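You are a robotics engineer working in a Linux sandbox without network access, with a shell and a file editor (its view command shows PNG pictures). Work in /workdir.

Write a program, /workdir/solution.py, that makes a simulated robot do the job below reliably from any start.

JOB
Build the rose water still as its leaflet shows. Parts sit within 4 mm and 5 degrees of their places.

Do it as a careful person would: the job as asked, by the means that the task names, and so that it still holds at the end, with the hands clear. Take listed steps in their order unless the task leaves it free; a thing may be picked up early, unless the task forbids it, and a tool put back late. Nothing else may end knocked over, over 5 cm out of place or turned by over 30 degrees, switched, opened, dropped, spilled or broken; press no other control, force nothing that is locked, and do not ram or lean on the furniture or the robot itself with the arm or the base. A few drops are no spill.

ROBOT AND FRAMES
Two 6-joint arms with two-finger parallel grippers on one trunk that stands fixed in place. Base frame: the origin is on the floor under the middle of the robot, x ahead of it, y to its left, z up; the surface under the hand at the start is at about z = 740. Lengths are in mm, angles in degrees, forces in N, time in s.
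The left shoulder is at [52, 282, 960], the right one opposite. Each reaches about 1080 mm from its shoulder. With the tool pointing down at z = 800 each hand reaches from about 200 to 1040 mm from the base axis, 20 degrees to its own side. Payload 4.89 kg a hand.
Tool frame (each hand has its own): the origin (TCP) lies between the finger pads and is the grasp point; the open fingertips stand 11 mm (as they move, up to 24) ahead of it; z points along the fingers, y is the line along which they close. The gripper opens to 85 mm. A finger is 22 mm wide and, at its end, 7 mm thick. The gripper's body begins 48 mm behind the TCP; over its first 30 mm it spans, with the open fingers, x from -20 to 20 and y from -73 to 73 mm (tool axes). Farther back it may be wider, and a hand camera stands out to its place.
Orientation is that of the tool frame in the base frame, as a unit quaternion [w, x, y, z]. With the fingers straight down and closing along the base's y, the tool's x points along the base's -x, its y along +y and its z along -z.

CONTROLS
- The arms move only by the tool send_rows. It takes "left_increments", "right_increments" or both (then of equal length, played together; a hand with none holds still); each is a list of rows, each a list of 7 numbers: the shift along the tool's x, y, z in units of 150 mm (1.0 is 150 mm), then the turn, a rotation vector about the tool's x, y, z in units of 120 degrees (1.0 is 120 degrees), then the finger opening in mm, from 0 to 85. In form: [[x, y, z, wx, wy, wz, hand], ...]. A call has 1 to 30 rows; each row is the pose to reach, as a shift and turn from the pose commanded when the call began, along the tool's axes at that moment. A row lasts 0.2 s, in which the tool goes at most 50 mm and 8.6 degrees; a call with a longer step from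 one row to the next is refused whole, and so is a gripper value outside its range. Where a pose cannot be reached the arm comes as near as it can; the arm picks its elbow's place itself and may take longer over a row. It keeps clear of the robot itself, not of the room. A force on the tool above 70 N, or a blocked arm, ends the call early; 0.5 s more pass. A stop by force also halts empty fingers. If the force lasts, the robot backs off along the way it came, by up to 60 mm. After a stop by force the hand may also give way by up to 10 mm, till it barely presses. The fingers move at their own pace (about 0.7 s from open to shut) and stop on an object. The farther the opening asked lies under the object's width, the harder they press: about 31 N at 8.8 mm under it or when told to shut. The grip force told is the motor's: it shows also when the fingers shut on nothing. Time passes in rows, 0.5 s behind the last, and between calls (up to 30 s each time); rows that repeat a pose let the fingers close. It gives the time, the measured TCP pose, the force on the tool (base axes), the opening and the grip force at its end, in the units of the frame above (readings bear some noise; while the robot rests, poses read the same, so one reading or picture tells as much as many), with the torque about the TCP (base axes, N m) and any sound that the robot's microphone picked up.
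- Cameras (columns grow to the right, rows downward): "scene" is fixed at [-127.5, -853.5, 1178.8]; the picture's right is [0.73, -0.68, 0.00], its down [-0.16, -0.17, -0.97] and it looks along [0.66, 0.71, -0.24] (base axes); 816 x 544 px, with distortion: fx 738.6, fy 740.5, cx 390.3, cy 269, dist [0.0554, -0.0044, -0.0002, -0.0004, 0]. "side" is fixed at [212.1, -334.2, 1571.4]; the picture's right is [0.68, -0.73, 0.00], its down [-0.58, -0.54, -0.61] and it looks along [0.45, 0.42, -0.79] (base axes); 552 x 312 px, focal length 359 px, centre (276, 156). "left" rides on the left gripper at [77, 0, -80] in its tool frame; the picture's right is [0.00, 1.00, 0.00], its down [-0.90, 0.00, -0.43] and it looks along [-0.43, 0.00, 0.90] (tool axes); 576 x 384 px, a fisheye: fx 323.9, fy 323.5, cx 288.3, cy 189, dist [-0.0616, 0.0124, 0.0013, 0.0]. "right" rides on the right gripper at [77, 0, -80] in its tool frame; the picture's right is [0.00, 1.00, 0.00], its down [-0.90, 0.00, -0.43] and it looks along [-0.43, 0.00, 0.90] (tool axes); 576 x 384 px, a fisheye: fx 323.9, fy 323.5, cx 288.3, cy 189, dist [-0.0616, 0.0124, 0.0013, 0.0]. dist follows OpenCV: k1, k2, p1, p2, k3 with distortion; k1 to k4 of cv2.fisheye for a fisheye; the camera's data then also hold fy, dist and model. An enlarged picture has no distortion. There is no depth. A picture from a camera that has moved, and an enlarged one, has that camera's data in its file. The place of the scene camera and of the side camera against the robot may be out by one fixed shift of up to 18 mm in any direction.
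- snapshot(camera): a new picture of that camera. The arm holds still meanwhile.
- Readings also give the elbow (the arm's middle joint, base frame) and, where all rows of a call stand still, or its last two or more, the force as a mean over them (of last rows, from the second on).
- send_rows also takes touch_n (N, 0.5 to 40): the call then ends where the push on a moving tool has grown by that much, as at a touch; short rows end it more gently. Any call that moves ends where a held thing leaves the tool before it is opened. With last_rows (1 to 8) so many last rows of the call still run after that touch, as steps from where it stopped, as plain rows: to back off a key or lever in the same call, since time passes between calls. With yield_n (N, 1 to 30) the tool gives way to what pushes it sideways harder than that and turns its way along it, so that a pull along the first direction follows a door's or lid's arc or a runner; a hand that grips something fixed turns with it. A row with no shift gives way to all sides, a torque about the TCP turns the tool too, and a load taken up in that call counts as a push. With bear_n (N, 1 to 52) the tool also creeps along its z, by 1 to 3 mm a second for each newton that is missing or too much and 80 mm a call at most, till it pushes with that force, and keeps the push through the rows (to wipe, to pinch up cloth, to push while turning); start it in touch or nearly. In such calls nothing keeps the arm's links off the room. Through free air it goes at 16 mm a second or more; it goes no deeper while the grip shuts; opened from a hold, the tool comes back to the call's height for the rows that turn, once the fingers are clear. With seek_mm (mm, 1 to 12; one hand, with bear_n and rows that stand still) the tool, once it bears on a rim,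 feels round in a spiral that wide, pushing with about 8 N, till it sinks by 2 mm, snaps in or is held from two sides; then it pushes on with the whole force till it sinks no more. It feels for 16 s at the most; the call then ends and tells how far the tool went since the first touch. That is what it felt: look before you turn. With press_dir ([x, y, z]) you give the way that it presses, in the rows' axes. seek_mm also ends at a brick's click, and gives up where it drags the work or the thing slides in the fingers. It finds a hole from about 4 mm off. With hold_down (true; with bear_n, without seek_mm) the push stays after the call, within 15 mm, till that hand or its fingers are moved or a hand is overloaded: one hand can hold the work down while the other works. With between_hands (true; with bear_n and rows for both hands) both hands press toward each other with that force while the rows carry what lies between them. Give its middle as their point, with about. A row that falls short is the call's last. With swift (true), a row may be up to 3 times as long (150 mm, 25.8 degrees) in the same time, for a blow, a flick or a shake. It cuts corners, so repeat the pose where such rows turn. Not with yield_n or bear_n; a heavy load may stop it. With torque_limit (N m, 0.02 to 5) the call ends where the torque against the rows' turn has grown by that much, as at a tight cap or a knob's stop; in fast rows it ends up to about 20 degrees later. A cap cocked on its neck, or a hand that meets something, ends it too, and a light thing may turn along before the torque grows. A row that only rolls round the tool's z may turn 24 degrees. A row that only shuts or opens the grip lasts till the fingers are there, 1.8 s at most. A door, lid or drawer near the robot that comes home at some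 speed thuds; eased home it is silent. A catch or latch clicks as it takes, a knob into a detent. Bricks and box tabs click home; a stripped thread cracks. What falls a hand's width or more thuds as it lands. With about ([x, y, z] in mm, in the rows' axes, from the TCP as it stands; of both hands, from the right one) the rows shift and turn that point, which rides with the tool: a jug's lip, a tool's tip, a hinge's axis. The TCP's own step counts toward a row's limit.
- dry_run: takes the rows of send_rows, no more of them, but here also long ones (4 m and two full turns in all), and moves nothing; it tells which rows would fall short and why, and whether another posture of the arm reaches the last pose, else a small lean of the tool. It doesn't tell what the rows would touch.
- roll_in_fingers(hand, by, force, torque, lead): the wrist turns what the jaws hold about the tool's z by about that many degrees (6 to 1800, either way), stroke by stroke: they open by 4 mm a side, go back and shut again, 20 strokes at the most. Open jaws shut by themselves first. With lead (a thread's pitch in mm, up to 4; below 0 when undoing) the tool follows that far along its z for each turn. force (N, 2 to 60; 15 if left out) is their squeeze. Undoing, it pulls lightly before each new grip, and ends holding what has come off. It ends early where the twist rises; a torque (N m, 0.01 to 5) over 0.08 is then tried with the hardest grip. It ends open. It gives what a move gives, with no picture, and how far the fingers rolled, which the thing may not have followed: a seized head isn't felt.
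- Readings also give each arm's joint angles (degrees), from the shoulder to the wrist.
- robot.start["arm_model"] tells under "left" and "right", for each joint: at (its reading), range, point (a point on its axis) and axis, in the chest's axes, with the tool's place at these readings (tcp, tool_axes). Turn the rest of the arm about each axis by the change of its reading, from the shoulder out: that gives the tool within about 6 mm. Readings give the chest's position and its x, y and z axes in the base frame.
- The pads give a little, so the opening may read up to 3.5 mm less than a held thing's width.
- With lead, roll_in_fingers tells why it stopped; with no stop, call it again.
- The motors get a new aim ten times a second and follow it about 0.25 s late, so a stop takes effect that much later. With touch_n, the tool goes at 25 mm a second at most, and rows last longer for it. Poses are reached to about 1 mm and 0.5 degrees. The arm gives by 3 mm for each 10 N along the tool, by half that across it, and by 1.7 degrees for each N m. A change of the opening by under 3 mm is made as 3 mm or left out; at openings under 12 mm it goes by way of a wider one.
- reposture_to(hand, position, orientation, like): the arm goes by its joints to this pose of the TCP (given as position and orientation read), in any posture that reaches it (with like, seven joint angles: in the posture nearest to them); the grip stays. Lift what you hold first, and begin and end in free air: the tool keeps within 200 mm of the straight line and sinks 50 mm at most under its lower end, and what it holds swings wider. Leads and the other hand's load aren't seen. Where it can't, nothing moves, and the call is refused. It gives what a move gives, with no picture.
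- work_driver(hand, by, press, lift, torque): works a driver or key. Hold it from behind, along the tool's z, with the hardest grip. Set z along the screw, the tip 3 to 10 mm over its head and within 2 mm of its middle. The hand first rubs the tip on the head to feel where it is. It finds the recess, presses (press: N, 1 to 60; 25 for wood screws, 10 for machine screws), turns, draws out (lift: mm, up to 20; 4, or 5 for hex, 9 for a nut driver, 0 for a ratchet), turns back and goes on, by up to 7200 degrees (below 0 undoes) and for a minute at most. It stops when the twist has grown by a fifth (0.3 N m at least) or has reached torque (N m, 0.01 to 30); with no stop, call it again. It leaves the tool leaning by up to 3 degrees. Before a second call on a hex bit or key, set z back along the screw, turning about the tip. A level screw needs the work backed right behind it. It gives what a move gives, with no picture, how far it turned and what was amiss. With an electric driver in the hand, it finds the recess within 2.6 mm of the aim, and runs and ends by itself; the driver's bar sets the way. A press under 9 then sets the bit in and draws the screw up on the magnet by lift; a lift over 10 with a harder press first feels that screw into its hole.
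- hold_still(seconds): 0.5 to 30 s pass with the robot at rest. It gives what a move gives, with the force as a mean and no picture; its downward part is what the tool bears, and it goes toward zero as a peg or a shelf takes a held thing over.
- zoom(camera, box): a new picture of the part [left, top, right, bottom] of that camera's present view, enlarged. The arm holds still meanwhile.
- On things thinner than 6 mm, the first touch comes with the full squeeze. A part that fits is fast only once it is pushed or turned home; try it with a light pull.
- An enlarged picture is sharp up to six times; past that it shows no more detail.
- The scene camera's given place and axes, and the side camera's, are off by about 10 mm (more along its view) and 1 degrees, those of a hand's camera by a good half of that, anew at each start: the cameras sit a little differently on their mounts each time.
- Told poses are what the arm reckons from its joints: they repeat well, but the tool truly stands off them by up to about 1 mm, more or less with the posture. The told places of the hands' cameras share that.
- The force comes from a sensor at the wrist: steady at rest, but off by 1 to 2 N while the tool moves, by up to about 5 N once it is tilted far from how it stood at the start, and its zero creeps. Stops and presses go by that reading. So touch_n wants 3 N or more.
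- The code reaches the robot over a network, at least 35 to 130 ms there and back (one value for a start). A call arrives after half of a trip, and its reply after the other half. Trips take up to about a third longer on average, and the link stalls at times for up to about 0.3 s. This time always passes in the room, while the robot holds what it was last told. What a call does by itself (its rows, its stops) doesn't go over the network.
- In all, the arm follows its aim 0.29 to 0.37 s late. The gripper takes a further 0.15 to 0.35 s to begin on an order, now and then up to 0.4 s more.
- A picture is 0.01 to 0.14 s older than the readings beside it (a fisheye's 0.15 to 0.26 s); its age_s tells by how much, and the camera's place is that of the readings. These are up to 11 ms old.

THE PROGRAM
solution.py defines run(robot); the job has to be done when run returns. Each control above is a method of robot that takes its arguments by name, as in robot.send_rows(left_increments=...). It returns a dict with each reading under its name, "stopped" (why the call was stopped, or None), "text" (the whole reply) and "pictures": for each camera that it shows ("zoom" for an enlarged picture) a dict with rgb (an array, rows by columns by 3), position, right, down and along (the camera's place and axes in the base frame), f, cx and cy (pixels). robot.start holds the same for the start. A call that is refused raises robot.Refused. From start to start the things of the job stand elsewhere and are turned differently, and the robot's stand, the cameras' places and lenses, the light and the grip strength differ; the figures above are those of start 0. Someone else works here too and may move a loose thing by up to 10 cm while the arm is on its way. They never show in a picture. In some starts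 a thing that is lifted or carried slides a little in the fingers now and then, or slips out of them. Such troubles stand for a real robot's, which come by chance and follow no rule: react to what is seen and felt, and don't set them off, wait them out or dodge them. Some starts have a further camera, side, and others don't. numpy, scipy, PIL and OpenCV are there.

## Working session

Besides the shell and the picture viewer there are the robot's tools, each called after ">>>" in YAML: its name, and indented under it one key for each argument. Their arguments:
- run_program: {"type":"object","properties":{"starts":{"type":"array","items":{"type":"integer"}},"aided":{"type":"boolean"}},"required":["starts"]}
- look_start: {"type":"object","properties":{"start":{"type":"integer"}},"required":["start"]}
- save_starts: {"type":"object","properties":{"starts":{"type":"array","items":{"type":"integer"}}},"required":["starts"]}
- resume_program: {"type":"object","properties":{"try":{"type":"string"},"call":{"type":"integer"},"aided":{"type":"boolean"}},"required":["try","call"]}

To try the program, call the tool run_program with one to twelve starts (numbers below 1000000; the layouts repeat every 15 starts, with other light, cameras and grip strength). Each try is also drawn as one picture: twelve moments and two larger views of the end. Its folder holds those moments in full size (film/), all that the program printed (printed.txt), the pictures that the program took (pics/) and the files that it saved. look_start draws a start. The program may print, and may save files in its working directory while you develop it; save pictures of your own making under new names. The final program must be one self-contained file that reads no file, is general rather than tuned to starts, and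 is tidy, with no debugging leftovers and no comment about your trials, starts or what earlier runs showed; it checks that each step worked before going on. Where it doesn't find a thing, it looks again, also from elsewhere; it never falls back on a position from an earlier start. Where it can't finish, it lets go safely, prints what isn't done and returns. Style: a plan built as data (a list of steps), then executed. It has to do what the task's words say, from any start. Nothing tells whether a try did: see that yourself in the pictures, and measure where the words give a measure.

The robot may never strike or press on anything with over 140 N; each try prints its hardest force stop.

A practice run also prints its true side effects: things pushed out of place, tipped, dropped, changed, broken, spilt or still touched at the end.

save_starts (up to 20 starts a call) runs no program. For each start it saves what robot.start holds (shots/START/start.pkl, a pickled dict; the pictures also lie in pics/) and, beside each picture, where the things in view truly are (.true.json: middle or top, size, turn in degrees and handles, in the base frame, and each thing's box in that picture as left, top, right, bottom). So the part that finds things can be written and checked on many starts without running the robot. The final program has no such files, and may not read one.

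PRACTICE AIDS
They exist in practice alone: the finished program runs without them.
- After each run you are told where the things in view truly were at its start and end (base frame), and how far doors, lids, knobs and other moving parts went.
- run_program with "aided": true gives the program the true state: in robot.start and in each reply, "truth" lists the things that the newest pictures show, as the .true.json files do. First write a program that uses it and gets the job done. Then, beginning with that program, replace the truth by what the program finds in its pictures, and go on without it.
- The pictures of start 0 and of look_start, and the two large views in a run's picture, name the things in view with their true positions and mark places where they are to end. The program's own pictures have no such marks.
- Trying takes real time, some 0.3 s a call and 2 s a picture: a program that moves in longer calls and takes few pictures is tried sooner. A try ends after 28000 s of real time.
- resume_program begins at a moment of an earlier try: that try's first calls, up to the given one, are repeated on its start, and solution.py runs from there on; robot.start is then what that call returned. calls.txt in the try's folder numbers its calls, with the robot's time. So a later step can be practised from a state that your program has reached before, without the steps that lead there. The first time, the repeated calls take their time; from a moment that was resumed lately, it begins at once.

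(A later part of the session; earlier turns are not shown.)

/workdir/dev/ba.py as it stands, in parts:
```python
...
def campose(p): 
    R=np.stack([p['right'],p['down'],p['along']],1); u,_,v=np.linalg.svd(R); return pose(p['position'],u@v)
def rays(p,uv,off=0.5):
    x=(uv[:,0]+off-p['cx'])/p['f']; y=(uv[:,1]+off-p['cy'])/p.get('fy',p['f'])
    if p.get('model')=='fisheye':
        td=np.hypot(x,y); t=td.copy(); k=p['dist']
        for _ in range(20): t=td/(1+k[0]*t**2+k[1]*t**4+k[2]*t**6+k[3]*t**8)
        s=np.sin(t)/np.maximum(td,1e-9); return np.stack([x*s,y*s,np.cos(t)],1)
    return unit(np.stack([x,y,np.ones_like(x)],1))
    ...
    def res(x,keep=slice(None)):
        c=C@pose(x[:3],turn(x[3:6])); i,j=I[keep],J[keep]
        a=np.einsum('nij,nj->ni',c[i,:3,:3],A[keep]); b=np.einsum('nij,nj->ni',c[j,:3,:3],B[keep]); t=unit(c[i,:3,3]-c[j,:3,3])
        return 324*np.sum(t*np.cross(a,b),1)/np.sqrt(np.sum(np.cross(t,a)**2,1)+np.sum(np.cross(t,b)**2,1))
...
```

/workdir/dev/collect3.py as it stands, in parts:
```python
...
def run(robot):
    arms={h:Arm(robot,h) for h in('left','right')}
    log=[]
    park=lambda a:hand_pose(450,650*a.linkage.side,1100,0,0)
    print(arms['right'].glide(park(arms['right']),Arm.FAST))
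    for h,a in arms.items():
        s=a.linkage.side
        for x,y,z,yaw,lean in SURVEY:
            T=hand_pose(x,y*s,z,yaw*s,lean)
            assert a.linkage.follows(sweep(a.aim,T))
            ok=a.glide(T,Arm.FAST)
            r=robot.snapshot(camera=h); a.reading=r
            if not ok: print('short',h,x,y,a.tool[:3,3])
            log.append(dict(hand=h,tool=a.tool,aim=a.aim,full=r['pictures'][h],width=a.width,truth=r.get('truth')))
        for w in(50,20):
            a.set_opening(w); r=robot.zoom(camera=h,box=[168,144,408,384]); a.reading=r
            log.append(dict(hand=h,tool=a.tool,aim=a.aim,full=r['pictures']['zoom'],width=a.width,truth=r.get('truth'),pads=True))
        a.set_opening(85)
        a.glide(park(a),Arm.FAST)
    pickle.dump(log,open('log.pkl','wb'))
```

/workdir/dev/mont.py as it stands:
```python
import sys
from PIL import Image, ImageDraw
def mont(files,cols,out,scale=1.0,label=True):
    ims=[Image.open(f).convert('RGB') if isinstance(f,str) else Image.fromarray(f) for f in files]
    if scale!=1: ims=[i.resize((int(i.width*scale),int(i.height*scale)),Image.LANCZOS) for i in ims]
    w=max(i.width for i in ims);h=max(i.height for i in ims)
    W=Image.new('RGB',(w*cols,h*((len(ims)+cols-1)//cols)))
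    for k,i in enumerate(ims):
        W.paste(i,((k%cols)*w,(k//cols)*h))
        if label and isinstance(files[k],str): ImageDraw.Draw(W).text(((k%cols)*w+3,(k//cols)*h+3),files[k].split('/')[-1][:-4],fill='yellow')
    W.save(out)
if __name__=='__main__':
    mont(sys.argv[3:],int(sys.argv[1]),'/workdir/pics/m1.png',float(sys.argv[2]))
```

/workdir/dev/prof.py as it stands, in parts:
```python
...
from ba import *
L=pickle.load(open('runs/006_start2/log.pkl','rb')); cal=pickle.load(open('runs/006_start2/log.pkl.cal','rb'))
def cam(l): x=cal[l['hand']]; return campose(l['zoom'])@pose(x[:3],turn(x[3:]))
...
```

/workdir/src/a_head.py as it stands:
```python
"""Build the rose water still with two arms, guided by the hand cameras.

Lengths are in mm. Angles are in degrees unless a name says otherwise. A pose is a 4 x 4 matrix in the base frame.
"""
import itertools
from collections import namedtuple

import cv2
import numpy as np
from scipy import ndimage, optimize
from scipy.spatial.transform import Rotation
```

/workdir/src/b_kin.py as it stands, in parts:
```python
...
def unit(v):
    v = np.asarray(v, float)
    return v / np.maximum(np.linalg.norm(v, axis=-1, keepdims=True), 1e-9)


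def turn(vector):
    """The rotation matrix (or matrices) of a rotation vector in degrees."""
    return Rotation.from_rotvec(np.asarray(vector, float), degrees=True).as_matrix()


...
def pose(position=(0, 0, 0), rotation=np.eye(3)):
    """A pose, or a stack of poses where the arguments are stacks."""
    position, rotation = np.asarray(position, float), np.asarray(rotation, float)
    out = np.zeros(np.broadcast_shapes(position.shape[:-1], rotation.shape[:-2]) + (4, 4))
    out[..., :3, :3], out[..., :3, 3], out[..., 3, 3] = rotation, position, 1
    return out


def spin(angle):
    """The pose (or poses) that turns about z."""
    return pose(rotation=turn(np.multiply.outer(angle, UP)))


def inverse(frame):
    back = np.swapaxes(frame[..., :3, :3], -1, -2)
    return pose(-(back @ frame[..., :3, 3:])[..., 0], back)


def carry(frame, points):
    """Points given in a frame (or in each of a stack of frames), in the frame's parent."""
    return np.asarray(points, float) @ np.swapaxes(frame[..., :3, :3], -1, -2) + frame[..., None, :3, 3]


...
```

>>> run_program:
  starts: [15,16,17]
  aided: true

```text
start 15: the program crashed; ended at 6 s after 3 calls; force stops 0; side effects: none; picture: runs/008_start15/film.png
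truly, at the start (base frame, mm): still base middle [747.0, 101.0, 798.0], turned -78.0 degrees; boiler middle [559.0, 336.0, 772.0], turned -79.0 degrees; column middle [688.0, 404.0, 764.0], turned -94.0 degrees; petal basket middle [564.0, 151.0, 765.0], turned 56.0 degrees; dome middle [677.0, 301.0, 769.0], turned -76.0 degrees; flask middle [903.0, 134.0, 767.0], turned -128.0 degrees; funnel middle [629.0, -248.0, 755.0], turned 135.0 degrees; cooler shelf middle [629.0, -132.0, 756.0], turned -107.0 degrees; cooler cup middle [542.0, -21.0, 768.0], turned -58.0 degrees; cooling coil middle [889.0, -134.0, 804.0], turned -94.0 degrees; thermometer middle [822.0, -114.0, 750.0], turned -5.0 degrees; swan neck middle [862.0, 370.0, 798.0], turned -105.0 degrees; shelf rest middle [629.0, -132.0, 746.0], turned -107.0 degrees; neck block middle [858.0, 356.0, 765.0], turned -105.0 degrees; coil block middle [887.0, -162.0, 761.0], turned -94.0 degrees; drive gear middle [715.0, 645.0, 774.0], turned -90.0 degrees
truly, at the end (base frame, mm): still base middle [747.0, 101.0, 798.0], turned -78.0 degrees; boiler middle [559.0, 336.0, 772.0], turned -79.0 degrees; column middle [688.0, 404.0, 764.0], turned -94.0 degrees; petal basket middle [564.0, 151.0, 765.0], turned 56.0 degrees; dome middle [677.0, 301.0, 769.0], turned -76.0 degrees; flask middle [903.0, 134.0, 767.0], turned -128.0 degrees; funnel middle [629.0, -248.0, 755.0], turned 135.0 degrees; cooler shelf middle [629.0, -132.0, 756.0], turned -107.0 degrees; cooler cup middle [542.0, -21.0, 768.0], turned -58.0 degrees; cooling coil middle [889.0, -134.0, 804.0], turned -94.0 degrees; thermometer middle [822.0, -114.0, 750.0], turned -5.0 degrees; swan neck middle [862.0, 370.0, 798.0], turned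 -105.0 degrees; tray middle [620.0, -685.0, 754.0], turned -90.0 degrees
True
Traceback (most recent call last):
  File "solution.py", line 241, in run
    log.append(dict(hand=h,tool=a.tool,aim=a.aim,full=r['pictures'][h],width=a.width,truth=r.get('truth')))
                                ^^^^^^
  File "solution.py", line 157, in tool
    w, x, y, z = self.reading[self.hand + "_orientation"]
                 ~~~~~~~~~~~~^^^^^^^^^^^^^^^^^^^^^^^^^^^^
KeyError: 'left_orientation'

start 16: the program crashed; ended at 7 s after 3 calls; force stops 0; side effects: none; picture: runs/008_start16/film.png
truly, at the start (base frame, mm): still base middle [619.0, -12.0, 798.0], turned -88.0 degrees; boiler middle [524.0, 226.0, 772.0], turned 16.0 degrees; column middle [388.0, 299.0, 764.0], turned -59.0 degrees; petal basket middle [909.0, 219.0, 765.0], turned 144.0 degrees; dome middle [691.0, 401.0, 769.0], turned 66.0 degrees; flask middle [418.0, 29.0, 767.0], turned -21.0 degrees; funnel middle [493.0, -87.0, 755.0], turned -71.0 degrees; cooler shelf middle [679.0, -386.0, 756.0], turned -121.0 degrees; cooler cup middle [415.0, -151.0, 768.0], turned -44.0 degrees; cooling coil middle [708.0, -227.0, 804.0], turned -57.0 degrees; thermometer middle [549.0, -377.0, 750.0], turned -167.0 degrees; swan neck middle [687.0, 259.0, 798.0], turned -87.0 degrees; coil block middle [723.0, -251.0, 761.0], turned -57.0 degrees; neck block middle [687.0, 244.0, 765.0], turned -87.0 degrees; shelf rest middle [679.0, -386.0, 746.0], turned -121.0 degrees; still leaflet middle [903.0, -111.0, 873.0], turned -94.0 degrees
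truly, at the end (base frame, mm): still base middle [619.0, -12.0, 798.0], turned -88.0 degrees; boiler middle [524.0, 226.0, 772.0], turned 16.0 degrees; column middle [388.0, 299.0, 764.0], turned -59.0 degrees; petal basket middle [909.0, 219.0, 765.0], turned 144.0 degrees; dome middle [691.0, 401.0, 769.0], turned 66.0 degrees; flask middle [418.0, 29.0, 767.0], turned -21.0 degrees; funnel middle [493.0, -87.0, 755.0], turned -71.0 degrees; cooler shelf middle [679.0, -386.0, 756.0], turned -121.0 degrees; cooler cup middle [415.0, -151.0, 768.0], turned -44.0 degrees; cooling coil middle [708.0, -227.0, 804.0], turned -57.0 degrees; thermometer middle [549.0, -377.0, 750.0], turned -167.0 degrees; swan neck middle [687.0, 259.0, 798.0], turned -87.0 degrees; drive gear middle [565.0, 545.0, 774.0], turned -90.0 degrees; tray middle [470.0, -785.0, 754.0], turned -90.0 degrees; crank handle middle [640.0, 585.0, 755.0], turned -90.0 degrees; neck block middle [687.0, 244.0, 765.0], turned -87.0 degrees
True
Traceback (most recent call last):
  File "solution.py", line 241, in run
    log.append(dict(hand=h,tool=a.tool,aim=a.aim,full=r['pictures'][h],width=a.width,truth=r.get('truth')))
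                                ^^^^^^
  File "solution.py", line 157, in tool
    w, x, y, z = self.reading[self.hand + "_orientation"]
                 ~~~~~~~~~~~~^^^^^^^^^^^^^^^^^^^^^^^^^^^^
KeyError: 'left_orientation'

start 17: the program crashed; ended at 7 s after 3 calls; force stops 0; side effects: none; picture: runs/008_start17/film.png
truly, at the start (base frame, mm): still base middle [616.0, -99.0, 798.0], turned 138.0 degrees; boiler middle [693.0, 176.0, 772.0], turned 42.0 degrees; column middle [736.0, 406.0, 764.0], turned -85.0 degrees; petal basket middle [635.0, 304.0, 765.0], turned 63.0 degrees; dome middle [732.0, 310.0, 769.0], turned -177.0 degrees; flask middle [525.0, 94.0, 767.0], turned 46.0 degrees; funnel middle [779.0, -308.0, 755.0], turned 13.0 degrees; cooler shelf middle [662.0, -319.0, 756.0], turned -64.0 degrees; cooler cup middle [908.0, -260.0, 768.0], turned 10.0 degrees; cooling coil middle [799.0, -120.0, 804.0], turned -65.0 degrees; thermometer middle [791.0, -369.0, 750.0], turned -5.0 degrees; swan neck middle [883.0, 285.0, 798.0], turned -100.0 degrees; shelf rest middle [662.0, -319.0, 746.0], turned -64.0 degrees; coil block middle [811.0, -145.0, 761.0], turned -65.0 degrees; neck block middle [880.0, 270.0, 765.0], turned -100.0 degrees
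truly, at the end (base frame, mm): still base middle [616.0, -99.0, 798.0], turned 138.0 degrees; boiler middle [693.0, 176.0, 772.0], turned 42.0 degrees; column middle [736.0, 406.0, 764.0], turned -85.0 degrees; petal basket middle [635.0, 304.0, 765.0], turned 63.0 degrees; dome middle [732.0, 310.0, 769.0], turned -177.0 degrees; flask middle [525.0, 94.0, 767.0], turned 46.0 degrees; funnel middle [779.0, -308.0, 755.0], turned 13.0 degrees; cooler shelf middle [662.0, -319.0, 756.0], turned -64.0 degrees; cooler cup middle [908.0, -260.0, 768.0], turned 10.0 degrees; cooling coil middle [799.0, -120.0, 804.0], turned -65.0 degrees; thermometer middle [791.0, -369.0, 750.0], turned -5.0 degrees; swan neck middle [883.0, 285.0, 798.0], turned -100.0 degrees; tray middle [620.0, -735.0, 754.0], turned -90.0 degrees; drive gear middle [715.0, 595.0, 774.0], turned -90.0 degrees; end cap middle [640.0, 665.0, 747.0], turned -90.0 degrees
True
Traceback (most recent call last):
  File "solution.py", line 241, in run
    log.append(dict(hand=h,tool=a.tool,aim=a.aim,full=r['pictures'][h],width=a.width,truth=r.get('truth')))
                                ^^^^^^
  File "solution.py", line 157, in tool
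    w, x, y, z = self.reading[self.hand + "_orientation"]
                 ~~~~~~~~~~~~^^^^^^^^^^^^^^^^^^^^^^^^^^^^
KeyError: 'left_orientation'
```

```bash
cd /workdir; d=$(ls -d runs/* | tail -1); cat $d/printed.txt; python3 dev/mont.py 5 0.55 $(ls $d/pics/*.png | grep -v '000_\|zoom')
```

```text
True
Traceback (most recent call last):
  File "solution.py", line 241, in run
    log.append(dict(hand=h,tool=a.tool,aim=a.aim,full=r['pictures'][h],width=a.width,truth=r.get('truth')))
                                ^^^^^^
  File "solution.py", line 157, in tool
    w, x, y, z = self.reading[self.hand + "_orientation"]
                 ~~~~~~~~~~~~^^^^^^^^^^^^^^^^^^^^^^^^^^^^
KeyError: 'left_orientation'
```

```bash
cd /workdir && sed -i 's/; a.reading=r$//' dev/collect3.py && cat src/a_head.py src/b_kin.py src/c_arm.py dev/collect3.py > solution.py
```

```text
(no output)
```

>>> run_program:
  starts: [15,16,21,22,24,25]

```text
start 15: the program ran to its end; ended at 75 s after 41 calls; force stops 0; side effects: none; picture: runs/009_start15/film.png
truly, at the start (base frame, mm): still base middle [747.0, 101.0, 798.0], turned -78.0 degrees; boiler middle [559.0, 336.0, 772.0], turned -79.0 degrees; column middle [688.0, 404.0, 764.0], turned -94.0 degrees; petal basket middle [564.0, 151.0, 765.0], turned 56.0 degrees; dome middle [677.0, 301.0, 769.0], turned -76.0 degrees; flask middle [903.0, 134.0, 767.0], turned -128.0 degrees; funnel middle [629.0, -248.0, 755.0], turned 135.0 degrees; cooler shelf middle [629.0, -132.0, 756.0], turned -107.0 degrees; cooler cup middle [542.0, -21.0, 768.0], turned -58.0 degrees; cooling coil middle [889.0, -134.0, 804.0], turned -94.0 degrees; thermometer middle [822.0, -114.0, 750.0], turned -5.0 degrees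; swan neck middle [862.0, 370.0, 798.0], turned -105.0 degrees; shelf rest middle [629.0, -132.0, 746.0], turned -107.0 degrees; neck block middle [858.0, 356.0, 765.0], turned -105.0 degrees; coil block middle [887.0, -162.0, 761.0], turned -94.0 degrees; drive gear middle [715.0, 645.0, 774.0], turned -90.0 degrees
truly, at the end (base frame, mm): still base middle [747.0, 101.0, 798.0], turned -78.0 degrees; boiler middle [559.0, 336.0, 772.0], turned -79.0 degrees; column middle [688.0, 404.0, 764.0], turned -94.0 degrees; petal basket middle [564.0, 151.0, 765.0], turned 56.0 degrees; dome middle [677.0, 301.0, 769.0], turned -76.0 degrees; flask middle [903.0, 134.0, 767.0], turned -128.0 degrees; funnel middle [629.0, -248.0, 755.0], turned 135.0 degrees; cooler shelf middle [629.0, -132.0, 756.0], turned -107.0 degrees; cooler cup middle [542.0, -21.0, 768.0], turned -58.0 degrees; cooling coil middle [889.0, -134.0, 804.0], turned -94.0 degrees; thermometer middle [822.0, -114.0, 750.0], turned -5.0 degrees; swan neck middle [862.0, 370.0, 798.0], turned -105.0 degrees; tray middle [620.0, -685.0, 754.0], turned -90.0 degrees; end cap middle [640.0, 715.0, 747.0], turned -90.0 degrees; bush middle [640.0, 770.0, 744.0], turned -90.0 degrees; drive gear middle [715.0, 645.0, 774.0], turned -90.0 degrees
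True

start 16: the program ran to its end; ended at 76 s after 41 calls; force stops 0; side effects: none; picture: runs/009_start16/film.png
truly, at the start (base frame, mm): still base middle [619.0, -12.0, 798.0], turned -88.0 degrees; boiler middle [524.0, 226.0, 772.0], turned 16.0 degrees; column middle [388.0, 299.0, 764.0], turned -59.0 degrees; petal basket middle [909.0, 219.0, 765.0], turned 144.0 degrees; dome middle [691.0, 401.0, 769.0], turned 66.0 degrees; flask middle [418.0, 29.0, 767.0], turned -21.0 degrees; funnel middle [493.0, -87.0, 755.0], turned -71.0 degrees; cooler shelf middle [679.0, -386.0, 756.0], turned -121.0 degrees; cooler cup middle [415.0, -151.0, 768.0], turned -44.0 degrees; cooling coil middle [708.0, -227.0, 804.0], turned -57.0 degrees; thermometer middle [549.0, -377.0, 750.0], turned -167.0 degrees; swan neck middle [687.0, 259.0, 798.0], turned -87.0 degrees; coil block middle [723.0, -251.0, 761.0], turned -57.0 degrees; neck block middle [687.0, 244.0, 765.0], turned -87.0 degrees; shelf rest middle [679.0, -386.0, 746.0], turned -121.0 degrees; still leaflet middle [903.0, -111.0, 873.0], turned -94.0 degrees
truly, at the end (base frame, mm): still base middle [619.0, -12.0, 798.0], turned -88.0 degrees; boiler middle [524.0, 226.0, 772.0], turned 16.0 degrees; column middle [388.0, 299.0, 764.0], turned -59.0 degrees; petal basket middle [909.0, 219.0, 765.0], turned 144.0 degrees; dome middle [691.0, 401.0, 769.0], turned 66.0 degrees; flask middle [418.0, 29.0, 767.0], turned -21.0 degrees; funnel middle [493.0, -87.0, 755.0], turned -71.0 degrees; cooler shelf middle [679.0, -386.0, 756.0], turned -121.0 degrees; cooler cup middle [415.0, -151.0, 768.0], turned -44.0 degrees; cooling coil middle [708.0, -227.0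, 804.0], turned -57.0 degrees; thermometer middle [549.0, -377.0, 750.0], turned -167.0 degrees; swan neck middle [687.0, 259.0, 798.0], turned -87.0 degrees; end cap middle [490.0, 615.0, 747.0], turned -90.0 degrees; bush middle [490.0, 670.0, 744.0], turned -90.0 degrees; small gear middle [565.0, 625.0, 749.0], turned -90.0 degrees; small gear middle [565.0, 700.0, 749.0], turned -90.0 degrees
True

start 21: the program ran to its end; ended at 74 s after 41 calls; force stops 0; side effects: none; picture: runs/009_start21/film.png
truly, at the start (base frame, mm): still base middle [586.0, -172.0, 798.0], turned 175.0 degrees; boiler middle [518.0, 259.0, 772.0], turned 3.0 degrees; column middle [833.0, 117.0, 764.0], turned 11.0 degrees; petal basket middle [675.0, 293.0, 765.0], turned -82.0 degrees; dome middle [680.0, -9.0, 769.0], turned 125.0 degrees; flask middle [523.0, -292.0, 767.0], turned 165.0 degrees; funnel middle [895.0, -91.0, 755.0], turned -170.0 degrees; cooler shelf middle [687.0, -377.0, 756.0], turned -92.0 degrees; cooler cup middle [794.0, -4.0, 768.0], turned 63.0 degrees; cooling coil middle [782.0, -156.0, 804.0], turned -100.0 degrees; thermometer middle [894.0, -203.0, 750.0], turned 3.0 degrees; swan neck middle [859.0, 299.0, 798.0], turned -102.0 degrees; neck block middle [856.0, 285.0, 765.0], turned -102.0 degrees; drive gear middle [715.0, 545.0, 774.0], turned -90.0 degrees; shelf rest middle [687.0, -377.0, 746.0], turned -92.0 degrees; crank handle middle [790.0, 585.0, 755.0], turned -90.0 degrees
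truly, at the end (base frame, mm): still base middle [586.0, -172.0, 798.0], turned 175.0 degrees; boiler middle [518.0, 259.0, 772.0], turned 3.0 degrees; column middle [833.0, 117.0, 764.0], turned 11.0 degrees; petal basket middle [675.0, 293.0, 765.0], turned -82.0 degrees; dome middle [680.0, -9.0, 769.0], turned 125.0 degrees; flask middle [523.0, -292.0, 767.0], turned 165.0 degrees; funnel middle [895.0, -91.0, 755.0], turned -170.0 degrees; cooler shelf middle [687.0, -377.0, 756.0], turned -92.0 degrees; cooler cup middle [794.0, -4.0, 768.0], turned 63.0 degrees; cooling coil middle [782.0, -156.0, 804.0], turned -100.0 degrees; thermometer middle [894.0, -203.0, 750.0], turned 3.0 degrees; swan neck middle [859.0, 299.0, 798.0], turned -102.0 degrees; end cap middle [640.0, 615.0, 747.0], turned -90.0 degrees; bush middle [640.0, 670.0, 744.0], turned -90.0 degrees; tray middle [620.0, -785.0, 754.0], turned -90.0 degrees; small gear middle [715.0, 625.0, 749.0], turned -90.0 degrees
True

start 22: the program ran to its end; ended at 72 s after 41 calls; force stops 0; side effects: none; picture: runs/009_start22/film.png
truly, at the start (base frame, mm): still base middle [906.0, 135.0, 798.0], turned 85.0 degrees; boiler middle [732.0, 341.0, 772.0], turned -133.0 degrees; column middle [642.0, 458.0, 764.0], turned 97.0 degrees; petal basket middle [770.0, 190.0, 765.0], turned 48.0 degrees; dome middle [1107.0, 430.0, 769.0], turned 81.0 degrees; flask middle [702.0, 51.0, 767.0], turned -49.0 degrees; funnel middle [675.0, 158.0, 755.0], turned -146.0 degrees; cooler shelf middle [774.0, -104.0, 756.0], turned -73.0 degrees; cooler cup middle [1064.0, -162.0, 768.0], turned 141.0 degrees; cooling coil middle [892.0, -59.0, 804.0], turned -65.0 degrees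; thermometer middle [620.0, 56.0, 750.0], turned -45.0 degrees; swan neck middle [928.0, 462.0, 798.0], turned -57.0 degrees; shelf rest middle [774.0, -104.0, 746.0], turned -73.0 degrees; coil block middle [904.0, -85.0, 761.0], turned -65.0 degrees; neck block middle [936.0, 449.0, 765.0], turned -57.0 degrees; drive gear middle [815.0, 695.0, 774.0], turned -90.0 degrees
truly, at the end (base frame, mm): still base middle [906.0, 135.0, 798.0], turned 85.0 degrees; boiler middle [732.0, 341.0, 772.0], turned -133.0 degrees; column middle [642.0, 458.0, 764.0], turned 97.0 degrees; petal basket middle [770.0, 190.0, 765.0], turned 48.0 degrees; dome middle [1107.0, 430.0, 769.0], turned 81.0 degrees; flask middle [702.0, 51.0, 767.0], turned -49.0 degrees; funnel middle [675.0, 158.0, 755.0], turned -146.0 degrees; cooler shelf middle [774.0, -104.0, 756.0], turned -73.0 degrees; cooler cup middle [1064.0, -162.0, 768.0], turned 141.0 degrees; cooling coil middle [892.0, -59.0, 804.0], turned -65.0 degrees; thermometer middle [620.0, 56.0, 750.0], turned -45.0 degrees; swan neck middle [928.0, 462.0, 798.0], turned -57.0 degrees; tray middle [720.0, -635.0, 754.0], turned -90.0 degrees
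True

start 24: the program ran to its end; ended at 78 s after 41 calls; force stops 0; side effects: none; picture: runs/009_start24/film.png
truly, at the start (base frame, mm): still base middle [704.0, 199.0, 798.0], turned -179.0 degrees; boiler middle [662.0, 378.0, 772.0], turned 3.0 degrees; column middle [1017.0, 389.0, 764.0], turned 115.0 degrees; petal basket middle [626.0, 547.0, 765.0], turned -100.0 degrees; dome middle [760.0, 341.0, 769.0], turned -99.0 degrees; flask middle [844.0, 39.0, 767.0], turned -162.0 degrees; funnel middle [739.0, 49.0, 755.0], turned 165.0 degrees; cooler shelf middle [794.0, -242.0, 756.0], turned -98.0 degrees; cooler cup middle [617.0, -14.0, 768.0], turned -4.0 degrees; cooling coil middle [809.0, -58.0, 804.0], turned -82.0 degrees; thermometer middle [572.0, -162.0, 750.0], turned -125.0 degrees; swan neck middle [865.0, 420.0, 798.0], turned -90.0 degrees; coil block middle [813.0, -85.0, 761.0], turned -82.0 degrees; shelf rest middle [794.0, -242.0, 746.0], turned -98.0 degrees
truly, at the end (base frame, mm): still base middle [704.0, 199.0, 798.0], turned -179.0 degrees; boiler middle [662.0, 378.0, 772.0], turned 3.0 degrees; column middle [1017.0, 389.0, 764.0], turned 115.0 degrees; petal basket middle [626.0, 547.0, 765.0], turned -100.0 degrees; dome middle [760.0, 341.0, 769.0], turned -99.0 degrees; flask middle [844.0, 39.0, 767.0], turned -162.0 degrees; funnel middle [739.0, 49.0, 755.0], turned 165.0 degrees; cooler shelf middle [794.0, -242.0, 756.0], turned -98.0 degrees; cooler cup middle [617.0, -14.0, 768.0], turned -4.0 degrees; cooling coil middle [809.0, -58.0, 804.0], turned -82.0 degrees; thermometer middle [572.0, -162.0, 750.0], turned -125.0 degrees; swan neck middle [865.0, 420.0, 798.0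], turned -90.0 degrees; tray middle [620.0, -635.0, 754.0], turned -90.0 degrees; end cap middle [640.0, 765.0, 747.0], turned -90.0 degrees; drive gear middle [715.0, 695.0, 774.0], turned -90.0 degrees; bush middle [640.0, 820.0, 744.0], turned -90.0 degrees
True

start 25: the program ran to its end; ended at 76 s after 41 calls; force stops 0; side effects: none; picture: runs/009_start25/film.png
truly, at the start (base frame, mm): still base middle [770.0, -30.0, 798.0], turned -177.0 degrees; boiler middle [787.0, 135.0, 772.0], turned 90.0 degrees; column middle [605.0, 257.0, 764.0], turned 31.0 degrees; petal basket middle [716.0, 244.0, 765.0], turned -80.0 degrees; dome middle [782.0, 393.0, 769.0], turned 74.0 degrees; flask middle [1000.0, 142.0, 767.0], turned 57.0 degrees; funnel middle [960.0, -407.0, 755.0], turned 144.0 degrees; cooler shelf middle [661.0, -288.0, 756.0], turned -117.0 degrees; cooler cup middle [772.0, -169.0, 768.0], turned 165.0 degrees; cooling coil middle [1037.0, -198.0, 804.0], turned -107.0 degrees; thermometer middle [916.0, -303.0, 750.0], turned -15.0 degrees; swan neck middle [935.0, 321.0, 798.0], turned -82.0 degrees; shelf rest middle [661.0, -288.0, 746.0], turned -117.0 degrees
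truly, at the end (base frame, mm): still base middle [770.0, -30.0, 798.0], turned -177.0 degrees; boiler middle [787.0, 135.0, 772.0], turned 90.0 degrees; column middle [605.0, 257.0, 764.0], turned 31.0 degrees; petal basket middle [716.0, 244.0, 765.0], turned -80.0 degrees; dome middle [782.0, 393.0, 769.0], turned 74.0 degrees; flask middle [1000.0, 142.0, 767.0], turned 57.0 degrees; funnel middle [960.0, -407.0, 755.0], turned 144.0 degrees; cooler shelf middle [661.0, -288.0, 756.0], turned -117.0 degrees; cooler cup middle [772.0, -169.0, 768.0], turned 165.0 degrees; cooling coil middle [1037.0, -198.0, 804.0], turned -107.0 degrees; thermometer middle [916.0, -303.0, 750.0], turned -15.0 degrees; swan neck middle [935.0, 321.0, 798.0], turned -82.0 degrees
True
```

```bash
cd /workdir; rm -f pics/m1.png; cat runs/009*/printed.txt | tr '\n' ' '; d=runs/009_start22; python3 dev/mont.py 5 0.55 $(ls $d/pics/*.png | grep -v '000_\|zoom')
```

```text
True True True True True True 
```

View /workdir/pics/m1.png

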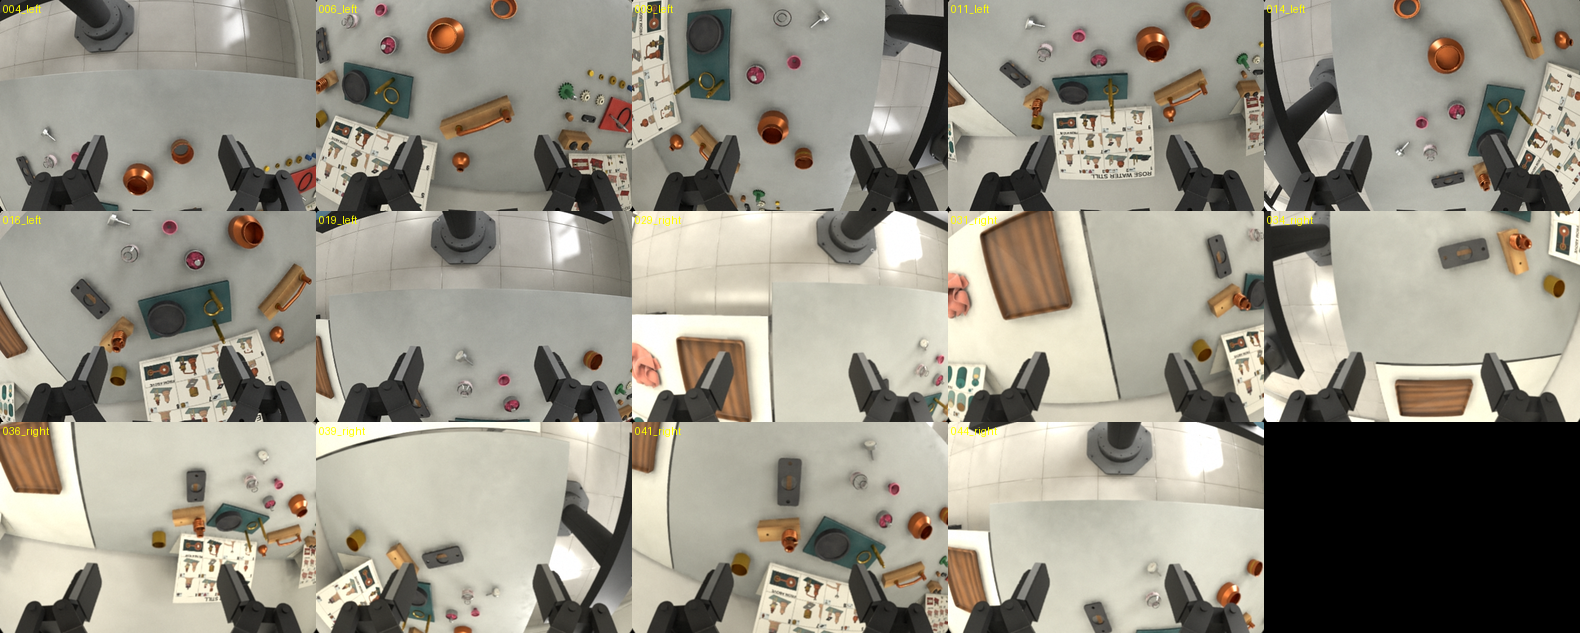

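```bash
cd /workdir && ls . src dev runs
cat > dev/leaf.py <<'E'
import sys; sys.path.insert(0,'dev')
from ba import *
L=pickle.load(open('runs/006_start2/log.pkl','rb'))
L=pickle.load(open('runs/009_start16/log.pkl','rb')); V=[l for l in L if 'pads' not in l and l['hand']=='left']
sift=cv2.SIFT_create(3000,contrastThreshold=0.02,enable_precise_upscale=True); bf=cv2.BFMatcher()
F=[sift.detectAndCompute(cv2.cvtColor(l['full']['rgb'],cv2.COLOR_RGB2GRAY),None) for l in V]
Rr=[rays(l['full'],np.array([k.pt for k in f[0]])) for l,f in zip(V,F)]
C=np.array([campose(l['full']) for l in V]); I,J,A,B=[],[],[],[]
for i,j in itertools.combinations(range(len(V)),2):
    for a,b in bf.knnMatch(F[i][1],F[j][1],2):
        if a.distance<0.7*b.distance and np.linalg.norm(Rr[i][a.queryIdx]-Rr[j][a.trainIdx])>0.01: I.append(i);J.append(j);A.append(Rr[i][a.queryIdx]);B.append(Rr[j][a.trainIdx])
I,J,A,B=map(np.array,(I,J,A,B))
def geo(x,keep):
    c=C@pose(x[:3],turn(x[3:6])); i,j=I[keep],J[keep]
    return np.einsum('nij,nj->ni',c[i,:3,:3],A[keep]),np.einsum('nij,nj->ni',c[j,:3,:3],B[keep]),c[i,:3,3],c[j,:3,3]
def res(x,keep=slice(None)):
    a,b,p,q=geo(x,keep); t=unit(p-q)
    return 324*np.sum(t*np.cross(a,b),1)/np.sqrt(np.sum(np.cross(t,a)**2,1)+np.sum(np.cross(t,b)**2,1))
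x=np.zeros(6)
for th in(15,5,2,1):
    keep=np.abs(res(x))<th; x=optimize.least_squares(res,x,args=(keep,),loss='soft_l1',f_scale=th/4).x
print(keep.sum(),x)
a,b,p,q=geo(x,keep); n=np.cross(a,b); s=np.sum(np.cross(q-p,b)*n,1)/np.sum(n*n,1); P=p+s[:,None]*a
Lf=pose([903,-111,740])@spin(-94); Q=carry(inverse(Lf),P); Q=Q[(np.abs(Q[:,0])<210)&(np.abs(Q[:,1])<100)&(Q[:,2]>5)&(Q[:,2]<270)]
k=np.ones(len(Q),bool)
for th in(20,8,4,2): c=np.polyfit(Q[k,2],Q[k,1],1); k=np.abs(np.polyval(c,Q[:,2])-Q[:,1])<th
print(len(Q),k.sum(),c,np.degrees(np.arctan(c[0])))
t=np.arctan(c[0]); up=np.array([0,np.sin(t),np.cos(t)])
X,Y=np.meshgrid(np.arange(-230,230,.5),np.arange(320,-20,-.5))
W=carry(Lf,(np.array([0,c[1],0])+X[...,None]*[1,0,0]+Y[...,None]*up).reshape(-1,3))
l=V[3]; cc=carry(inverse(C[3]@pose(x[:3],turn(x[3:]))),W); pp=l['full']; r=np.hypot(cc[:,0],cc[:,1]); th=np.arctan2(r,cc[:,2]); k=pp['dist']; td=th*(1+k[0]*th**2+k[1]*th**4+k[2]*th**6)
u=np.stack([pp['cx']-.5+pp['f']*td*cc[:,0]/r,pp['cy']-.5+pp['fy']*td*cc[:,1]/r],1).reshape(X.shape+(2,)).astype('float32')
im=cv2.remap(pp['rgb'],u,None,2); o=im.copy()
for g in range(-220,230,20): cv2.line(o,((g+230)*2,0),((g+230)*2,999),(0,255,255)); cv2.putText(im,str(g),((g+230)*2,10),0,.33,(0,0,255))
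for g in range(0,320,20): cv2.line(o,(0,(320-g)*2),(999,(320-g)*2),(0,255,255)); cv2.putText(im,str(g),(0,(320-g)*2),0,.33,(0,0,255))
cv2.imwrite('pics/m1.png',cv2.addWeighted(im,.8,o,.2,0)[...,::-1])
E
rm -f pics/m1.png; python3 dev/leaf.py
```

```text
.:
dev
pics
runs
shots
solution.py
src
start0
tools_truth.py

dev:
ba.py
collect1.py
collect2.py
collect3.py
ex1.py
ex2.py
kin0.py
mont.py
prof.py
prof2.py
t.py
xy.pkl

runs:
002_start4
003_start0
004_start0
005_start1
006_start2
007_start11
008_start15
008_start16
008_start17
009_start15
009_start16
009_start21
009_start22
009_start24
009_start25

src:
a_head.py
b_kin.py
c_arm.py
320 [ 2.14 -0.67 -0.42  0.11  0.21  0.03]
231 145 [   0.57 -100.07] 29.61527608382461
```

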